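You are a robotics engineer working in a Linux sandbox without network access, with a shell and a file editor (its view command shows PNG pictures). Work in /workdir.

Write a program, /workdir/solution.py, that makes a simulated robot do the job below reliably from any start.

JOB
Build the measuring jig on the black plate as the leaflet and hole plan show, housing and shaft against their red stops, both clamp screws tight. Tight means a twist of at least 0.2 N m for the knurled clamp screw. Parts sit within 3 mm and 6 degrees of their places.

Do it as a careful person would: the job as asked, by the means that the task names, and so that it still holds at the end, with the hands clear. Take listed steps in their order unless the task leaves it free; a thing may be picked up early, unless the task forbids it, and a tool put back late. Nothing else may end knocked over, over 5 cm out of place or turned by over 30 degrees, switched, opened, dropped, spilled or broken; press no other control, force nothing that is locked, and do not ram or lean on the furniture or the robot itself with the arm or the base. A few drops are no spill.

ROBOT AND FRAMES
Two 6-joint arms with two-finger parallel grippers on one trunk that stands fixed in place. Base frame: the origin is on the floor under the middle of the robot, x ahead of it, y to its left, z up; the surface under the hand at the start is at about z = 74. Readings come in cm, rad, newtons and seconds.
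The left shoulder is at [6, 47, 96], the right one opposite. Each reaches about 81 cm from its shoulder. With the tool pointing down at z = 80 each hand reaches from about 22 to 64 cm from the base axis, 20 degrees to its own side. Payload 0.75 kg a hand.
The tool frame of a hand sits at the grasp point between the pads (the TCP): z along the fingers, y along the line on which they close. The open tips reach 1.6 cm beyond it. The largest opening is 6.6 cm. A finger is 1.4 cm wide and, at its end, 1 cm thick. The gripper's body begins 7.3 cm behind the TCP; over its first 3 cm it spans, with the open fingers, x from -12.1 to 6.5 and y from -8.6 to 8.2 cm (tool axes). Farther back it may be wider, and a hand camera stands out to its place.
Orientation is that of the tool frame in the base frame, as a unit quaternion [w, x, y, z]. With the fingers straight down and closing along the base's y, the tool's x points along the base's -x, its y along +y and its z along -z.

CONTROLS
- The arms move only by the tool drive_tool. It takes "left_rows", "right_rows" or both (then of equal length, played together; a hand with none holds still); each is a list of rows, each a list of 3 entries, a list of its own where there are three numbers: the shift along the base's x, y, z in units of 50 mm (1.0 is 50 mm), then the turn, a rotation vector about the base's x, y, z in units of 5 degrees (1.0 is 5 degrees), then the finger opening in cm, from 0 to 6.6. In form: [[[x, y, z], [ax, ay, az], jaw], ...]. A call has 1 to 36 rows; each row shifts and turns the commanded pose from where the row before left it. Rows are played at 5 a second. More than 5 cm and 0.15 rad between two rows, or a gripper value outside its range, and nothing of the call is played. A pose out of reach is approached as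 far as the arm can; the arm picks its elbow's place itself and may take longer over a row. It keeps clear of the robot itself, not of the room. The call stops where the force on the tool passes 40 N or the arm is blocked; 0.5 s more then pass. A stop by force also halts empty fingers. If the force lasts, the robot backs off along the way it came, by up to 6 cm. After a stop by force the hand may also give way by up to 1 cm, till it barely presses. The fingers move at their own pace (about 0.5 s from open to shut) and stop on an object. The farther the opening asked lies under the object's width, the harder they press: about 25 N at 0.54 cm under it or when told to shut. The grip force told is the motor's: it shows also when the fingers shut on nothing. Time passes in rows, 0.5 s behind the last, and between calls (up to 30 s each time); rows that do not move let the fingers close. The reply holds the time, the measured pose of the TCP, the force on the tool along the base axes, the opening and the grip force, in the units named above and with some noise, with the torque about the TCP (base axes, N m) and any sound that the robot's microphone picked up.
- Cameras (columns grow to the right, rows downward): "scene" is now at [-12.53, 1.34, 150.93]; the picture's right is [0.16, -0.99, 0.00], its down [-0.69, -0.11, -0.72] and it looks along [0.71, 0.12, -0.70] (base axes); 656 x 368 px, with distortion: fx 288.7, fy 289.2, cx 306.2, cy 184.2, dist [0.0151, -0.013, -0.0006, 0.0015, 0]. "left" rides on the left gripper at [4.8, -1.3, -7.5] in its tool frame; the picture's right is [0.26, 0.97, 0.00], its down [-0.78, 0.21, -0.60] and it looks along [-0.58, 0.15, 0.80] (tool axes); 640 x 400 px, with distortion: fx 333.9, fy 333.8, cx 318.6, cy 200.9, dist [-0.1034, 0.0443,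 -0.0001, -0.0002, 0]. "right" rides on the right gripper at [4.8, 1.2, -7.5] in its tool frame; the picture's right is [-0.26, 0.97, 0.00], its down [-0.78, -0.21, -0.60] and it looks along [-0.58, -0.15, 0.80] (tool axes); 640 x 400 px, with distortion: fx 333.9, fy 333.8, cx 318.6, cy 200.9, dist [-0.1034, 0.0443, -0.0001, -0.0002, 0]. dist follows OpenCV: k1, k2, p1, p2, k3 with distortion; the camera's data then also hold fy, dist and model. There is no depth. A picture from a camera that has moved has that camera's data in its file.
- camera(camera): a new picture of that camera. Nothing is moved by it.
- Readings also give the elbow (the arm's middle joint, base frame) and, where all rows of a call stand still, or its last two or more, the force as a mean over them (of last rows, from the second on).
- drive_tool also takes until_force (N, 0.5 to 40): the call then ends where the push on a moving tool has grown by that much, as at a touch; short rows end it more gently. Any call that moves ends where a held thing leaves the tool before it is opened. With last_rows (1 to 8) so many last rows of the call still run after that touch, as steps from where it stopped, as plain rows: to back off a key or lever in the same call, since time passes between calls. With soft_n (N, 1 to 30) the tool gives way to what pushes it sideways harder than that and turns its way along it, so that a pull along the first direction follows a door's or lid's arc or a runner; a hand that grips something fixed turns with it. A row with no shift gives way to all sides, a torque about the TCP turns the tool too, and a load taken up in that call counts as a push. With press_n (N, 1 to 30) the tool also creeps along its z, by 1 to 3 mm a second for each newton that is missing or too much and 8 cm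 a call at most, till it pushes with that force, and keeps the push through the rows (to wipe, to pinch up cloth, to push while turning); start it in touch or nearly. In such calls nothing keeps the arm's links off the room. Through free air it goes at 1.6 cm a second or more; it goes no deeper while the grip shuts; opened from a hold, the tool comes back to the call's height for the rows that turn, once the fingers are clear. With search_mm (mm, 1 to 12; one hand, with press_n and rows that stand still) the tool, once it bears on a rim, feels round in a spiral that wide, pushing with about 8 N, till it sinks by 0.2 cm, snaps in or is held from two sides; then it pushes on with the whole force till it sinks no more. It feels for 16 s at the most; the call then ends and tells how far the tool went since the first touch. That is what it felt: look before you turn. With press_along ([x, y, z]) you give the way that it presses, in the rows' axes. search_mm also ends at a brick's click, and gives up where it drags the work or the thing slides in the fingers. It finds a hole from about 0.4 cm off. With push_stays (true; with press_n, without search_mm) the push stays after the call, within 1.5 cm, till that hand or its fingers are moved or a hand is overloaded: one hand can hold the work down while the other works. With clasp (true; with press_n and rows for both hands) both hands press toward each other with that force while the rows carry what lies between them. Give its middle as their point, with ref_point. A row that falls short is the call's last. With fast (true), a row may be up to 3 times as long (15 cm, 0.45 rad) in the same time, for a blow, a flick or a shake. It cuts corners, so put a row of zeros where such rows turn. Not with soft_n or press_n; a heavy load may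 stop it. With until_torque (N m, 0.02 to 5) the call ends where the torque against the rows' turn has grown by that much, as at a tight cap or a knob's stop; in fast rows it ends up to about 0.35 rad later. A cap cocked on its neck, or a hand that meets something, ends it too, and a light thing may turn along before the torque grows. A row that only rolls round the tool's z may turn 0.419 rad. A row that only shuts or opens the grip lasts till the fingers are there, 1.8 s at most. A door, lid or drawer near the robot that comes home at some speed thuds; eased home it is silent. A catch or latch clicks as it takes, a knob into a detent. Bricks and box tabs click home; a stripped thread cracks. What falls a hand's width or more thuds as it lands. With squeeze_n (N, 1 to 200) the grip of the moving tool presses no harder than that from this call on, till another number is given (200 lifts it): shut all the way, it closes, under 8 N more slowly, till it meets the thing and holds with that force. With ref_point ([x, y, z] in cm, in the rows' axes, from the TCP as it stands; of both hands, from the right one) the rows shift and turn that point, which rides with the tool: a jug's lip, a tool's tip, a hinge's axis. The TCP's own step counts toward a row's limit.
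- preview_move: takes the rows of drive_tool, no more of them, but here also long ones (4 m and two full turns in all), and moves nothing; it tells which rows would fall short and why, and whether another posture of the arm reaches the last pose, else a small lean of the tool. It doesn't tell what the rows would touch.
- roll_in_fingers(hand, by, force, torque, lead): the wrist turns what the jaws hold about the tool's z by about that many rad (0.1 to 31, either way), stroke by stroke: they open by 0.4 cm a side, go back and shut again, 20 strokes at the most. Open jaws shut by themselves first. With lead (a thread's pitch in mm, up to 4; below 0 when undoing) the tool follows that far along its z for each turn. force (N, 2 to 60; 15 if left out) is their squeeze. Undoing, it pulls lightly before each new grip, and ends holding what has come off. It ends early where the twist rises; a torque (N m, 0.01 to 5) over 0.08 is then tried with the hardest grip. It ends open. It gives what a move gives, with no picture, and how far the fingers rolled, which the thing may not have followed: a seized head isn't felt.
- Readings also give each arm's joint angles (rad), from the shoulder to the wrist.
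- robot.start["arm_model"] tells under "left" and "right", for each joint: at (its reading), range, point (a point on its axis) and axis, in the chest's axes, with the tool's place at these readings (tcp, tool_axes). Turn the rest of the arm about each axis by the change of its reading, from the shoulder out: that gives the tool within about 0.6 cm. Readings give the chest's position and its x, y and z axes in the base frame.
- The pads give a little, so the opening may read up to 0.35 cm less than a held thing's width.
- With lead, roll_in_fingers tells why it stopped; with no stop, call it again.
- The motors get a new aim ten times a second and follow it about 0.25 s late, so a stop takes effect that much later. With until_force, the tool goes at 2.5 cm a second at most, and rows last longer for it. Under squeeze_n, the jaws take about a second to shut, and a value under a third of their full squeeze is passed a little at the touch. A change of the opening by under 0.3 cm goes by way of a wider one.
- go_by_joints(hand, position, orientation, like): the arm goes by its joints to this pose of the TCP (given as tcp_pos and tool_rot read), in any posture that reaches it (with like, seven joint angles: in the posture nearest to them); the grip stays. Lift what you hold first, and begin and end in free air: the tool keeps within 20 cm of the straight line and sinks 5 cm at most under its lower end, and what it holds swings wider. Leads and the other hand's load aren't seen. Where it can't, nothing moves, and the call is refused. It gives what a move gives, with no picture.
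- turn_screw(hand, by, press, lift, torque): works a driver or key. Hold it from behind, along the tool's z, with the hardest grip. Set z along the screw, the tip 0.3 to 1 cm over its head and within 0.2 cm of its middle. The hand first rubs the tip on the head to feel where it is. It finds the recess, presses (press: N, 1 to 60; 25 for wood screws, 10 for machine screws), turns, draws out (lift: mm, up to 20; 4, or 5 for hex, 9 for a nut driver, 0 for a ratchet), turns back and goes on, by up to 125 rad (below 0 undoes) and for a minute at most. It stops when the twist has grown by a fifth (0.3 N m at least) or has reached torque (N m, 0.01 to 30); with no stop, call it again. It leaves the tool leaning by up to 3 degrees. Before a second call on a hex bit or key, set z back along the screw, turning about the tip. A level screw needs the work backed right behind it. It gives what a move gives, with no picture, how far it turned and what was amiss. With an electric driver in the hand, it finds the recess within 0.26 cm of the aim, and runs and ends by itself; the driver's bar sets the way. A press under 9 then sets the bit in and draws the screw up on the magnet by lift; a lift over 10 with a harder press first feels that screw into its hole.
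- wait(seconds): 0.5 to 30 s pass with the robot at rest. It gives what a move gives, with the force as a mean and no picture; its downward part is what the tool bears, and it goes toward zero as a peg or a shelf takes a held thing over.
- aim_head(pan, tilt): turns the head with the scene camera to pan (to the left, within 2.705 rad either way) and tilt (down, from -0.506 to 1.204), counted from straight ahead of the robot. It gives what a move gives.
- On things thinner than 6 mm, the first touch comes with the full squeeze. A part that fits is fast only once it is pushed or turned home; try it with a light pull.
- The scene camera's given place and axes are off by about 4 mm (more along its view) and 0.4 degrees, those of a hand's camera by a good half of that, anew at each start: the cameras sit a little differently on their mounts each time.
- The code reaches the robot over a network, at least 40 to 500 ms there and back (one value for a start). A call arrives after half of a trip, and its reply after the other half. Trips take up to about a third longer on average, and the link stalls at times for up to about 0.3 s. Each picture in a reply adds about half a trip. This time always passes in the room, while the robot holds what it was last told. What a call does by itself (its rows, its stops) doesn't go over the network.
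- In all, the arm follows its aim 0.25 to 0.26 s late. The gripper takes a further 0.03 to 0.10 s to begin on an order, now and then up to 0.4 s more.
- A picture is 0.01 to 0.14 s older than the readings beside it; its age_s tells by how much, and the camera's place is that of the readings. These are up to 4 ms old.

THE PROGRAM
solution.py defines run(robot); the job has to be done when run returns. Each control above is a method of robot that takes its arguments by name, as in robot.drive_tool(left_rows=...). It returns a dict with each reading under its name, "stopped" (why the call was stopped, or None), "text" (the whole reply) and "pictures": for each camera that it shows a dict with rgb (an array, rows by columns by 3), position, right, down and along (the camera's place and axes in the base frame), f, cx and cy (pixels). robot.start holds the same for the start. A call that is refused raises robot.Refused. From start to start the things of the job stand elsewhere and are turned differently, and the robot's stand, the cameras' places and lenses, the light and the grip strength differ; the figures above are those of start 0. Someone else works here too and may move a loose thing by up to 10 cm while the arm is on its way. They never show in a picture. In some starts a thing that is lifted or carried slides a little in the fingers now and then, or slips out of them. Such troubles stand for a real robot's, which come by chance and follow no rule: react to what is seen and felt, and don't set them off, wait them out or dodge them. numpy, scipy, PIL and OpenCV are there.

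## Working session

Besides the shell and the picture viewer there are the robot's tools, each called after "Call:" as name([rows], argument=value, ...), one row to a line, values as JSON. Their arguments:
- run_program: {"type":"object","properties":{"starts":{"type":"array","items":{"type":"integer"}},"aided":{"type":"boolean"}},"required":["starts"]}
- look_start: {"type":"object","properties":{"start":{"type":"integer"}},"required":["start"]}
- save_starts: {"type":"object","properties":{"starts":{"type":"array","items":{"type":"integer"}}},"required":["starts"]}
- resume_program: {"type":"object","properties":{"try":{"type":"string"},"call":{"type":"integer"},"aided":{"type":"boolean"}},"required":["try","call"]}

Start 0 reads:
clock: 0.0
left_tcp_pos: [44.54, 32.93, 99.23]
left_tool_rot: [-0.006, 0.0, 1.0, 0.001]
left_ft_force: [-0.6, -0.3, 0.6]
left_moment: [0.01, 0.03, -0.01]
left_opening: 6.59
left_grip_force: 0.1
left_joint angles: [0.349, 0.195, 0.0, 1.545, 0.003, 1.414, 0.347]
left_elbow: [17.05, 42.8, 124.33]
right_tcp_pos: [34.64, -7.39, 102.15]
right_tool_rot: [-0.003, 0.0, 1.0, -0.006]
right_ft_force: [0.2, -0.2, 0.0]
right_moment: [0.07, -0.01, -0.01]
right_opening: 6.6
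right_grip_force: 0.0
right_joint angles: [0.944, 0.485, 0.0, 1.007, 0.0, 1.663, 0.944]
right_elbow: [17.18, -31.56, 119.59]
chest position: [0.0, 0.01, 95.97]
chest axes: [[1.0, -0.0002, 0.0], [0.0002, 1.0, 0.0], [0.0, 0.0, 1.0]]
head pan, tilt: [0.162, 0.771]
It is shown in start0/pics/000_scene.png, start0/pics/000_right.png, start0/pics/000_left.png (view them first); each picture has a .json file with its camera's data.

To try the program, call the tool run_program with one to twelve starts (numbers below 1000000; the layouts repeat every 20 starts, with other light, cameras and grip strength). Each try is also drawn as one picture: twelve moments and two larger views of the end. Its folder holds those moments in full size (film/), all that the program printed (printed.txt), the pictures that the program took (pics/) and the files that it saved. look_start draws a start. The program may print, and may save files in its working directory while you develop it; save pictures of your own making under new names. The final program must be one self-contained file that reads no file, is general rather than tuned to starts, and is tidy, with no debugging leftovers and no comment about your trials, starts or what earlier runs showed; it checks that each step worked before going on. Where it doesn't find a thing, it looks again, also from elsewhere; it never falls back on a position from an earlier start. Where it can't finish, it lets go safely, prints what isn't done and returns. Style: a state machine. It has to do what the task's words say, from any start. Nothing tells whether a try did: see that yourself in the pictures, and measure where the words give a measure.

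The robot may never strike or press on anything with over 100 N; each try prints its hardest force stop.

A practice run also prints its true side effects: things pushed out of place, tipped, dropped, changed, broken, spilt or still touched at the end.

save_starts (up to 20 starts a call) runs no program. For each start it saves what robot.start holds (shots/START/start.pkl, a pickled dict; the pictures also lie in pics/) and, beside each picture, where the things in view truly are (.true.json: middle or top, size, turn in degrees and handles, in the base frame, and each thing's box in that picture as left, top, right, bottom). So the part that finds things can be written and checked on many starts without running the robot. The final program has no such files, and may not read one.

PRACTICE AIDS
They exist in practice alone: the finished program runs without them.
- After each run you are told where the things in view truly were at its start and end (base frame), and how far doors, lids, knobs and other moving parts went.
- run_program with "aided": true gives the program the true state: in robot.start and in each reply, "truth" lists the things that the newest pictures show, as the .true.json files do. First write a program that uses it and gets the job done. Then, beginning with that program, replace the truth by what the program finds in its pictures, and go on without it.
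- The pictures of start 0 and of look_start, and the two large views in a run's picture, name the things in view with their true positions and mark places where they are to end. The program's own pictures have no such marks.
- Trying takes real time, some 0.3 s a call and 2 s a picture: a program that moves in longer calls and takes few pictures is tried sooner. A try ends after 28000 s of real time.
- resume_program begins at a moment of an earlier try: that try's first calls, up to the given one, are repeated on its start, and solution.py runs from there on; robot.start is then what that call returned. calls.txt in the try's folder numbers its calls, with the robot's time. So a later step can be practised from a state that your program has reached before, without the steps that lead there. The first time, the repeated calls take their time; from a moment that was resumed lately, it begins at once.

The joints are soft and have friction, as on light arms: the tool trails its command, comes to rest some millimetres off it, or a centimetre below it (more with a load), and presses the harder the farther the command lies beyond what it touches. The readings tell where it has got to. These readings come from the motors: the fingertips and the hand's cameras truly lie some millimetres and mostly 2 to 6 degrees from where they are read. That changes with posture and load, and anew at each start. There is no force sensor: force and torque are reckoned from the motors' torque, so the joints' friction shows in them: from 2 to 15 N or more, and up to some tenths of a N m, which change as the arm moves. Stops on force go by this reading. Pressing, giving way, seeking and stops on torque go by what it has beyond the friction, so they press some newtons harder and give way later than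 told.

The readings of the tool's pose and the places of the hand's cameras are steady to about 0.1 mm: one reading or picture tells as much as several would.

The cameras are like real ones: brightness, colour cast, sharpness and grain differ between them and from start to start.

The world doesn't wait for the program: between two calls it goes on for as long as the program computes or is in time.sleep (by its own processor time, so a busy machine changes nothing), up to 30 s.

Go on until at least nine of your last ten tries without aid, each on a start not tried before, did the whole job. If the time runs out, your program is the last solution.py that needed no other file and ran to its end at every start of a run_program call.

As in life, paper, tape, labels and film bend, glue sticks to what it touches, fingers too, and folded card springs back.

```bash
cd /workdir; ls -laR . | head -50; cat start0/pics/*.json; nproc; python3 -c "import cv2, scipy, numpy; print(cv2.__version__, scipy.__version__, numpy.__version__)"; pip list 2>/dev/null
```

```text
.:
total 16
drwxr-xr-x  4 agent agent 4096 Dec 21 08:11 .
drwxr-xr-x 22 root  root  4096 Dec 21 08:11 ..
drwxr-xr-x  2 agent agent 4096 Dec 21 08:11 pics
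drwxr-xr-x  3 agent agent 4096 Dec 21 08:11 start0

./pics:
total 8
drwxr-xr-x 2 agent agent 4096 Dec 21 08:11 .
drwxr-xr-x 4 agent agent 4096 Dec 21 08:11 ..

./start0:
total 12
drwxr-xr-x 3 agent agent 4096 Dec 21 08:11 .
drwxr-xr-x 4 agent agent 4096 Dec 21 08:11 ..
drwxr-xr-x 2 agent agent 4096 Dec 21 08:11 pics

./start0/pics:
total 976
drwxr-xr-x 2 agent agent   4096 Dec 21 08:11 .
drwxr-xr-x 3 agent agent   4096 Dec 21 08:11 ..
-rw-r--r-- 1 agent agent    274 Jan  1  1970 000_left.json
-rw-r--r-- 1 agent agent 314173 Jan  1  1970 000_left.png
-rw-r--r-- 1 agent agent    278 Jan  1  1970 000_right.json
-rw-r--r-- 1 agent agent 321115 Jan  1  1970 000_right.png
-rw-r--r-- 1 agent agent    274 Jan  1  1970 000_scene.json
-rw-r--r-- 1 agent agent 339854 Jan  1  1970 000_scene.png
{"position": [39.85, 31.64, 106.78], "right": [-0.255, 0.9669, 0.0038], "down": [0.783, 0.2042, 0.5875], "along": [0.5673, 0.1528, -0.8092], "f": 333.9, "cx": 318.6, "cy": 200.9, "fy": 333.8, "dist": [-0.1034, 0.0443, -0.0001, -0.0002, 0], "model": "radial", "age_s": 0.027}{"position": [29.87, -5.98, 109.68], "right": [0.2564, 0.9665, -0.0136], "down": [0.7802, -0.1987, 0.5932], "along": [0.5706, -0.1627, -0.8049], "f": 333.9, "cx": 318.6, "cy": 200.9, "fy": 333.8, "dist": [-0.1034, 0.0443, -0.0001, -0.0002, 0], "model": "radial", "age_s": 0.039}{"position": [-12.53, 1.34, 150.93], "right": [0.1611, -0.9869, 0.0], "down": [-0.6885, -0.1124, -0.7165], "along": [0.7071, 0.1154, -0.6976], "f": 288.7, "cx": 306.2, "cy": 184.2, "fy": 289.2, "dist": [0.0151, -0.013, -0.0006, 0.0015, 0], "model": "radial", "age_s": 0.048}2
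4.12.0 1.16.1 2.3.5
```

View /workdir/start0/pics/000_scene.png

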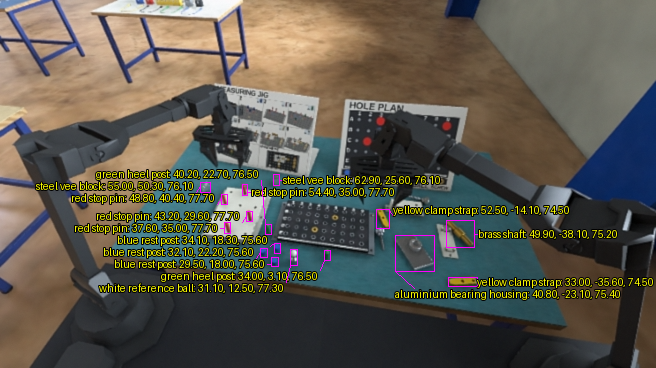

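View /workdir/start0/pics/000_right.png

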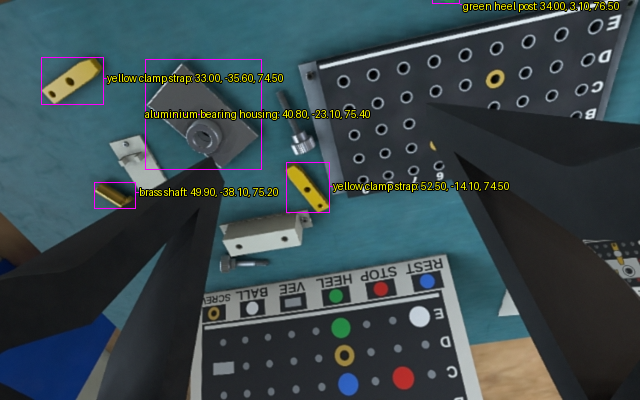

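View /workdir/start0/pics/000_left.png

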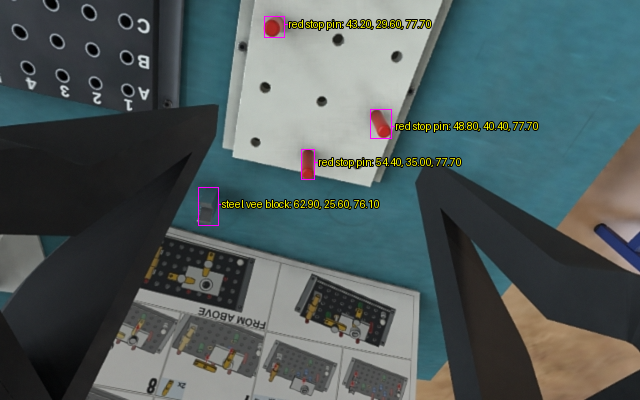

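Call:
save_starts(starts=[0,1,2,3,4,5,6,7,8,9,10,11,12,13,14,15,16,17,18,19])

```text
shots/0: start.pkl, pics/000_scene.true.json, pics/000_right.true.json, pics/000_left.true.json
shots/1: start.pkl, pics/000_scene.true.json, pics/000_right.true.json, pics/000_left.true.json
shots/2: start.pkl, pics/000_scene.true.json, pics/000_right.true.json, pics/000_left.true.json
shots/3: start.pkl, pics/000_scene.true.json, pics/000_right.true.json, pics/000_left.true.json
shots/4: start.pkl, pics/000_scene.true.json, pics/000_right.true.json, pics/000_left.true.json
shots/5: start.pkl, pics/000_scene.true.json, pics/000_right.true.json, pics/000_left.true.json
shots/6: start.pkl, pics/000_scene.true.json, pics/000_right.true.json, pics/000_left.true.json
shots/7: start.pkl, pics/000_scene.true.json, pics/000_right.true.json, pics/000_left.true.json
shots/8: start.pkl, pics/000_scene.true.json, pics/000_right.true.json, pics/000_left.true.json
shots/9: start.pkl, pics/000_scene.true.json, pics/000_right.true.json, pics/000_left.true.json
shots/10: start.pkl, pics/000_scene.true.json, pics/000_right.true.json, pics/000_left.true.json
shots/11: start.pkl, pics/000_scene.true.json, pics/000_right.true.json, pics/000_left.true.json
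shots/12: start.pkl, pics/000_scene.true.json, pics/000_right.true.json, pics/000_left.true.json
shots/13: start.pkl, pics/000_scene.true.json, pics/000_right.true.json, pics/000_left.true.json
shots/14: start.pkl, pics/000_scene.true.json, pics/000_right.true.json, pics/000_left.true.json
shots/15: start.pkl, pics/000_scene.true.json, pics/000_right.true.json, pics/000_left.true.json
shots/16: start.pkl, pics/000_scene.true.json, pics/000_right.true.json, pics/000_left.true.json
shots/17: start.pkl, pics/000_scene.true.json, pics/000_right.true.json, pics/000_left.true.json
shots/18: start.pkl, pics/000_scene.true.json, pics/000_right.true.json, pics/000_left.true.json
shots/19: start.pkl, pics/000_scene.true.json, pics/000_right.true.json, pics/000_left.true.json
```

Call:
look_start(start=1)

```text
clock: 0.0
left_tcp_pos: [33.98, 30.98, 102.59]
left_tool_rot: [-0.003, 0.001, 1.0, 0.002]
left_ft_force: [0.2, 0.1, -0.4]
left_moment: [0.01, 0.0, 0.04]
left_opening: 6.6
left_grip_force: 0.1
left_joint angles: [0.52, -0.108, 0.0, 1.81, 0.0, 1.45, 0.518]
left_elbow: [8.37, 45.69, 126.57]
right_tcp_pos: [34.77, -6.42, 99.22]
right_tool_rot: [-0.003, 0.0, 1.0, -0.006]
right_ft_force: [0.3, 0.1, 0.6]
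right_moment: [-0.02, 0.01, -0.01]
right_opening: 6.61
right_grip_force: 0.0
right_joint angles: [0.955, 0.518, 0.0, 1.049, 0.0, 1.588, 0.953]
right_elbow: [17.66, -31.11, 119.32]
chest position: [-0.0, 0.0, 96.0]
chest axes: [[1.0, -0.0002, 0.0], [0.0002, 1.0, 0.0], [0.0, 0.0, 1.0]]
head pan, tilt: [0.152, 0.972]
pictures: runs/002_start1/pics/000_scene.png, runs/002_start1/pics/000_right.png, runs/002_start1/pics/000_left.png
```

```bash
cd /workdir; ls -R shots/0 runs; cat shots/0/pics/000_scene.true.json; echo; cat shots/0/pics/000_right.true.json; echo; python3 -c "
import pickle
d=pickle.load(open('shots/0/start.pkl','rb'))
for k,v in d.items():
    if k=='pictures':
        for c,p in v.items(): print(c,{a:(b if a!='rgb' else b.shape) for a,b in p.items()})
    else: print(repr(k),':',v)
"
```

```text
runs:
002_start1

runs/002_start1:
pics

runs/002_start1/pics:
000_left.json
000_left.png
000_right.json
000_right.png
000_scene.json
000_scene.png

shots/0:
pics
start.pkl

shots/0/pics:
000_left.json
000_left.png
000_left.true.json
000_right.json
000_right.png
000_right.true.json
000_scene.json
000_scene.png
000_scene.true.json
{"time_s": 0.0, "things": [{"name": "blue rest post", "centre": [29.5, 18.0, 75.6], "size": [1.8, 1.8, 3.2], "yaw": -150.0, "tilt": 0, "foot_top_z": [74.0, 77.2], "box": [271, 257, 278, 266]}, {"name": "blue rest post", "centre": [34.1, 18.3, 75.6], "size": [1.8, 1.8, 3.2], "yaw": 170.0, "tilt": 0, "foot_top_z": [74.0, 77.2], "box": [274, 243, 280, 253]}, {"name": "blue rest post", "centre": [32.1, 22.2, 75.6], "size": [1.8, 1.8, 3.2], "yaw": 133.0, "tilt": 0, "foot_top_z": [74.0, 77.2], "box": [260, 248, 267, 257]}, {"name": "red stop pin", "centre": [37.6, 35.0, 77.7], "size": [1.2, 1.2, 5.6], "yaw": -90.0, "tilt": 0, "foot_top_z": [74.9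, 80.5], "box": [224, 222, 230, 233]}, {"name": "red stop pin", "centre": [43.2, 29.6, 77.7], "size": [1.2, 1.2, 5.6], "yaw": -82.0, "tilt": 0, "foot_top_z": [74.9, 80.5], "box": [246, 211, 252, 221]}, {"name": "red stop pin", "centre": [48.8, 40.4, 77.7], "size": [1.2, 1.2, 5.6], "yaw": -74.0, "tilt": 0, "foot_top_z": [74.9, 80.5], "box": [221, 194, 227, 204]}, {"name": "red stop pin", "centre": [54.4, 35.0, 77.7], "size": [1.2, 1.2, 5.6], "yaw": -66.0, "tilt": 0, "foot_top_z": [74.9, 80.5], "box": [242, 184, 247, 195]}, {"name": "green heel post", "centre": [34.0, 3.1, 76.5], "size": [1.6, 1.6, 5.0], "yaw": -118.0, "tilt": 0, "foot_top_z": [74.0, 79.0], "box": [324, 250, 330, 260]}, {"name": "green heel post", "centre": [40.2, 22.7, 76.5], "size": [1.6, 1.6, 5.0], "yaw": 110.0, "tilt": 0, "foot_top_z": [74.0, 79.0], "box": [265, 224, 271, 234]}, {"name": "steel vee block", "centre": [55.0, 50.3, 76.1], "size": [2.8, 1.4, 4.2], "yaw": 138.0, "tilt": 0, "foot_top_z": [74.0, 78.2], "box": [200, 182, 210, 192]}, {"name": "steel vee block", "centre": [62.9, 25.6, 76.1], "size": [2.8, 1.4, 4.2], "yaw": -178.0, "tilt": 0, "foot_top_z": [74.0, 78.2], "box": [273, 174, 279, 185]}, {"name": "white reference ball", "centre": [31.1, 12.5, 77.3], "size": [2.0, 2.0, 6.6], "yaw": -119.0, "tilt": 0, "foot_top_z": [74.0, 80.6], "box": [290, 249, 297, 265]}, {"name": "aluminium bearing housing", "centre": [40.8, -23.1, 75.4], "size": [10.8, 6.6, 2.8], "yaw": -153.0, "tilt": 0, "foot_top_z": [74.0, 76.8], "box": [395, 235, 434, 271]}, {"name": "brass shaft", "centre": [49.9, -38.1, 75.2], "size": [2.4, 10.0, 2.4], "yaw": -57.0, "tilt": 34, "foot_top_z": [73.5, 76.9], "box": [446, 220, 474, 247]}, {"name": "yellow clamp strap", "centre": [33.0, -35.6, 74.5], "size": [7.6, 1.8, 1.0], "yaw":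 -77.0, "tilt": 0, "foot_top_z": [74.0, 75.0], "box": [448, 277, 477, 286]}, {"name": "yellow clamp strap", "centre": [52.5, -14.1, 74.5], "size": [7.6, 1.8, 1.0], "yaw": 19.0, "tilt": 0, "foot_top_z": [74.0, 75.0], "box": [376, 209, 389, 228]}]}
{"time_s": 0.0, "things": [{"name": "blue rest post", "centre": [29.5, 18.0, 75.6], "size": [1.8, 1.8, 3.2], "yaw": -150.0, "tilt": 0, "foot_top_z": [74.0, 77.2]}, {"name": "blue rest post", "centre": [34.1, 18.3, 75.6], "size": [1.8, 1.8, 3.2], "yaw": 170.0, "tilt": 0, "foot_top_z": [74.0, 77.2]}, {"name": "blue rest post", "centre": [32.1, 22.2, 75.6], "size": [1.8, 1.8, 3.2], "yaw": 133.0, "tilt": 0, "foot_top_z": [74.0, 77.2]}, {"name": "red stop pin", "centre": [37.6, 35.0, 77.7], "size": [1.2, 1.2, 5.6], "yaw": -90.0, "tilt": 0, "foot_top_z": [74.9, 80.5]}, {"name": "red stop pin", "centre": [43.2, 29.6, 77.7], "size": [1.2, 1.2, 5.6], "yaw": -82.0, "tilt": 0, "foot_top_z": [74.9, 80.5]}, {"name": "red stop pin", "centre": [48.8, 40.4, 77.7], "size": [1.2, 1.2, 5.6], "yaw": -74.0, "tilt": 0, "foot_top_z": [74.9, 80.5]}, {"name": "red stop pin", "centre": [54.4, 35.0, 77.7], "size": [1.2, 1.2, 5.6], "yaw": -66.0, "tilt": 0, "foot_top_z": [74.9, 80.5]}, {"name": "green heel post", "centre": [34.0, 3.1, 76.5], "size": [1.6, 1.6, 5.0], "yaw": -118.0, "tilt": 0, "foot_top_z": [74.0, 79.0], "box": [432, -5, 459, 3]}, {"name": "green heel post", "centre": [40.2, 22.7, 76.5], "size": [1.6, 1.6, 5.0], "yaw": 110.0, "tilt": 0, "foot_top_z": [74.0, 79.0]}, {"name": "steel vee block", "centre": [55.0, 50.3, 76.1], "size": [2.8, 1.4, 4.2], "yaw": 138.0, "tilt": 0, "foot_top_z": [74.0, 78.2]}, {"name": "steel vee block", "centre": [62.9, 25.6, 76.1], "size": [2.8, 1.4, 4.2], "yaw": -178.0, "tilt": 0, "foot_top_z": [74.0, 78.2]}, {"name":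 "white reference ball", "centre": [31.1, 12.5, 77.3], "size": [2.0, 2.0, 6.6], "yaw": -119.0, "tilt": 0, "foot_top_z": [74.0, 80.6]}, {"name": "aluminium bearing housing", "centre": [40.8, -23.1, 75.4], "size": [10.8, 6.6, 2.8], "yaw": -153.0, "tilt": 0, "foot_top_z": [74.0, 76.8], "box": [145, 59, 261, 169]}, {"name": "brass shaft", "centre": [49.9, -38.1, 75.2], "size": [2.4, 10.0, 2.4], "yaw": -57.0, "tilt": 34, "foot_top_z": [73.5, 76.9], "box": [94, 182, 135, 208]}, {"name": "yellow clamp strap", "centre": [33.0, -35.6, 74.5], "size": [7.6, 1.8, 1.0], "yaw": -77.0, "tilt": 0, "foot_top_z": [74.0, 75.0], "box": [41, 57, 103, 104]}, {"name": "yellow clamp strap", "centre": [52.5, -14.1, 74.5], "size": [7.6, 1.8, 1.0], "yaw": 19.0, "tilt": 0, "foot_top_z": [74.0, 75.0], "box": [286, 162, 329, 212]}]}
'stopped' : None
'text' : clock: 0.0
left_tcp_pos: [44.54, 32.93, 99.23]
left_tool_rot: [-0.006, 0.0, 1.0, 0.001]
left_ft_force: [-0.6, -0.3, 0.6]
left_moment: [0.01, 0.03, -0.01]
left_opening: 6.59
left_grip_force: 0.1
left_joint angles: [0.349, 0.195, 0.0, 1.545, 0.003, 1.414, 0.347]
left_elbow: [17.05, 42.8, 124.33]
right_tcp_pos: [34.64, -7.39, 102.15]
right_tool_rot: [-0.003, 0.0, 1.0, -0.006]
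right_ft_force: [0.2, -0.2, 0.0]
right_moment: [0.07, -0.01, -0.01]
right_opening: 6.6
right_grip_force: 0.0
right_joint angles: [0.944, 0.485, 0.0, 1.007, 0.0, 1.663, 0.944]
right_elbow: [17.18, -31.56, 119.59]
chest position: [0.0, 0.01, 95.97]
chest axes: [[1.0, -0.0002, 0.0], [0.0002, 1.0, 0.0], [0.0, 0.0, 1.0]]
head pan, tilt: [0.162, 0.771]
'clock' : 0.0
'left_tcp_pos' : [44.54, 32.93, 99.23]
'left_tool_rot' : [-0.006, 0.0, 1.0, 0.001]
'left_ft_force' : [-0.6, -0.3, 0.6]
'left_moment' : [0.01, 0.03, -0.01]
'left_opening' : 6.59
'left_grip_force' : 0.1
'left_joint angles' : [0.349, 0.195, 0.0, 1.545, 0.003, 1.414, 0.347]
'left_elbow' : [17.05, 42.8, 124.33]
'right_tcp_pos' : [34.64, -7.39, 102.15]
'right_tool_rot' : [-0.003, 0.0, 1.0, -0.006]
'right_ft_force' : [0.2, -0.2, 0.0]
'right_moment' : [0.07, -0.01, -0.01]
'right_opening' : 6.6
'right_grip_force' : 0.0
'right_joint angles' : [0.944, 0.485, 0.0, 1.007, 0.0, 1.663, 0.944]
'right_elbow' : [17.18, -31.56, 119.59]
'chest position' : [0.0, 0.01, 95.97]
'chest axes' : [[1.0, -0.0002, 0.0], [0.0002, 1.0, 0.0], [0.0, 0.0, 1.0]]
'head pan, tilt' : [0.162, 0.771]
scene {'position': array([-12.53,   1.34, 150.93]), 'right': array([ 0.1611, -0.9869,  0.    ]), 'down': array([-0.6885, -0.1124, -0.7165]), 'along': array([ 0.7071,  0.1154, -0.6976]), 'f': 288.7, 'cx': 306.2, 'cy': 184.2, 'fy': 289.2, 'dist': array([ 0.0151, -0.013 , -0.0006,  0.0015,  0.    ]), 'model': 'radial', 'age_s': 0.048, 'rgb': (368, 656, 3)}
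right {'position': array([ 29.87,  -5.98, 109.68]), 'right': array([ 0.2564,  0.9665, -0.0136]), 'down': array([ 0.7802, -0.1987,  0.5932]), 'along': array([ 0.5706, -0.1627, -0.8049]), 'f': 333.9, 'cx': 318.6, 'cy': 200.9, 'fy': 333.8, 'dist': array([-1.034e-01,  4.430e-02, -1.000e-04, -2.000e-04,  0.000e+00]), 'model': 'radial', 'age_s': 0.039, 'rgb': (400, 640, 3)}
left {'position': array([ 39.85,  31.64, 106.78]), 'right': array([-0.255 ,  0.9669,  0.0038]), 'down': array([0.783 , 0.2042, 0.5875]), 'along': array([ 0.5673,  0.1528, -0.8092]), 'f': 333.9, 'cx': 318.6, 'cy': 200.9, 'fy': 333.8, 'dist': array([-1.034e-01,  4.430e-02, -1.000e-04, -2.000e-04,  0.000e+00]), 'model': 'radial', 'age_s': 0.027, 'rgb': (400, 640, 3)}
'arm_model' : {'left': {'at': [0.34819, 0.19495, 0.0, 1.54549, 0.00297, 1.41337, 0.3468], 'range': [[-3.05433, 3.05433], [-1.81514, 1.22173], [0.0, 0.0], [0.03491, 3.10669], [-3.05433, 3.05433], [-1.8326, 2.19911], [-3.05433, 3.05433]], 'point': [[6.0, 47.0, -4.8], [6.0, 47.0, 0.0], [6.0, 47.0, 0.0], [16.96, 43.02, 28.28], [35.49, 36.3, 24.9], [44.75, 32.93, 23.21], [44.62, 32.95, 12.74]], 'axis': [[0.0, 0.0, -1.0], [0.3413, 0.94, 0.0], [0.0, 0.0, 0.0], [0.3413, 0.94, 0.0], [-0.9265, 0.3364, 0.1688], [0.3408, 0.9401, -0.0029], [0.0124, -0.0014, 0.9999]], 'slides': [False, False, False, False, False, False, False], 'tcp': [44.51, 32.96, 3.24], 'tool_axes': [[-0.9999, 0.0002, 0.0117], [0.0002, 1.0, 0.0014], [-0.0117, 0.0014, -0.9999]]}, 'right': {'at': [0.94475, 0.4845, 0.0, 1.00775, 0.00017, 1.66347, 0.9437], 'range': [[-3.05433, 3.05433], [-1.81514, 1.22173], [0.0, 0.0], [0.03491, 3.10669], [-3.05433, 3.05433], [-1.8326, 2.19911], [-3.05433, 3.05433]], 'point': [[6.0, -47.0, -4.81], [6.0, -47.0, 0.0], [6.0, -47.0, 0.0], [17.28, -31.4, 23.77], [28.96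, -15.25, 25.34], [34.8, -7.17, 26.12], [34.71, -7.29, 15.65]], 'axis': [[0.0, 0.0, 1.0], [-0.8104, 0.5859, 0.0], [0.0, 0.0, 0.0], [-0.8104, 0.5859, 0.0], [0.5841, 0.8079, 0.0784], [-0.8104, 0.5859, 0.0001], [-0.0084, -0.0115, -0.9999]], 'slides': [False, False, False, False, False, False, False], 'tcp': [34.64, -7.4, 6.15], 'tool_axes': [[-1.0, -0.0002, 0.0076], [-0.0003, 0.9999, -0.0115], [-0.0076, -0.0115, -0.9999]]}}
```

View /workdir/runs/002_start1/pics/000_scene.png

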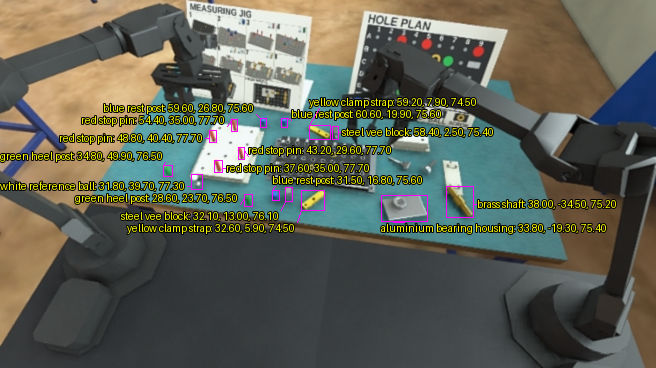

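```bash
cd /workdir; mkdir -p v; cat > mont.py <<'E'
import pickle, numpy as np, cv2, sys
def load(s): return pickle.load(open(f'shots/{s}/start.pkl','rb'))
for k in range(5):
    ims=[]
    for s in range(4*k,4*k+4):
        im=load(s)['pictures']['scene']['rgb']
        im=cv2.resize(im[:, 90:590],None,fx=2,fy=2,interpolation=cv2.INTER_CUBIC)
        im=im.copy(); cv2.putText(im,str(s),(10,40),0,1.2,(255,255,0),2)
        ims.append(im)
    m=np.vstack([np.hstack(ims[:2]),np.hstack(ims[2:])])
    cv2.imwrite(f'v/m{k}.png',m[:,:,::-1])
E
python3 mont.py
```

```text
(no output)
```

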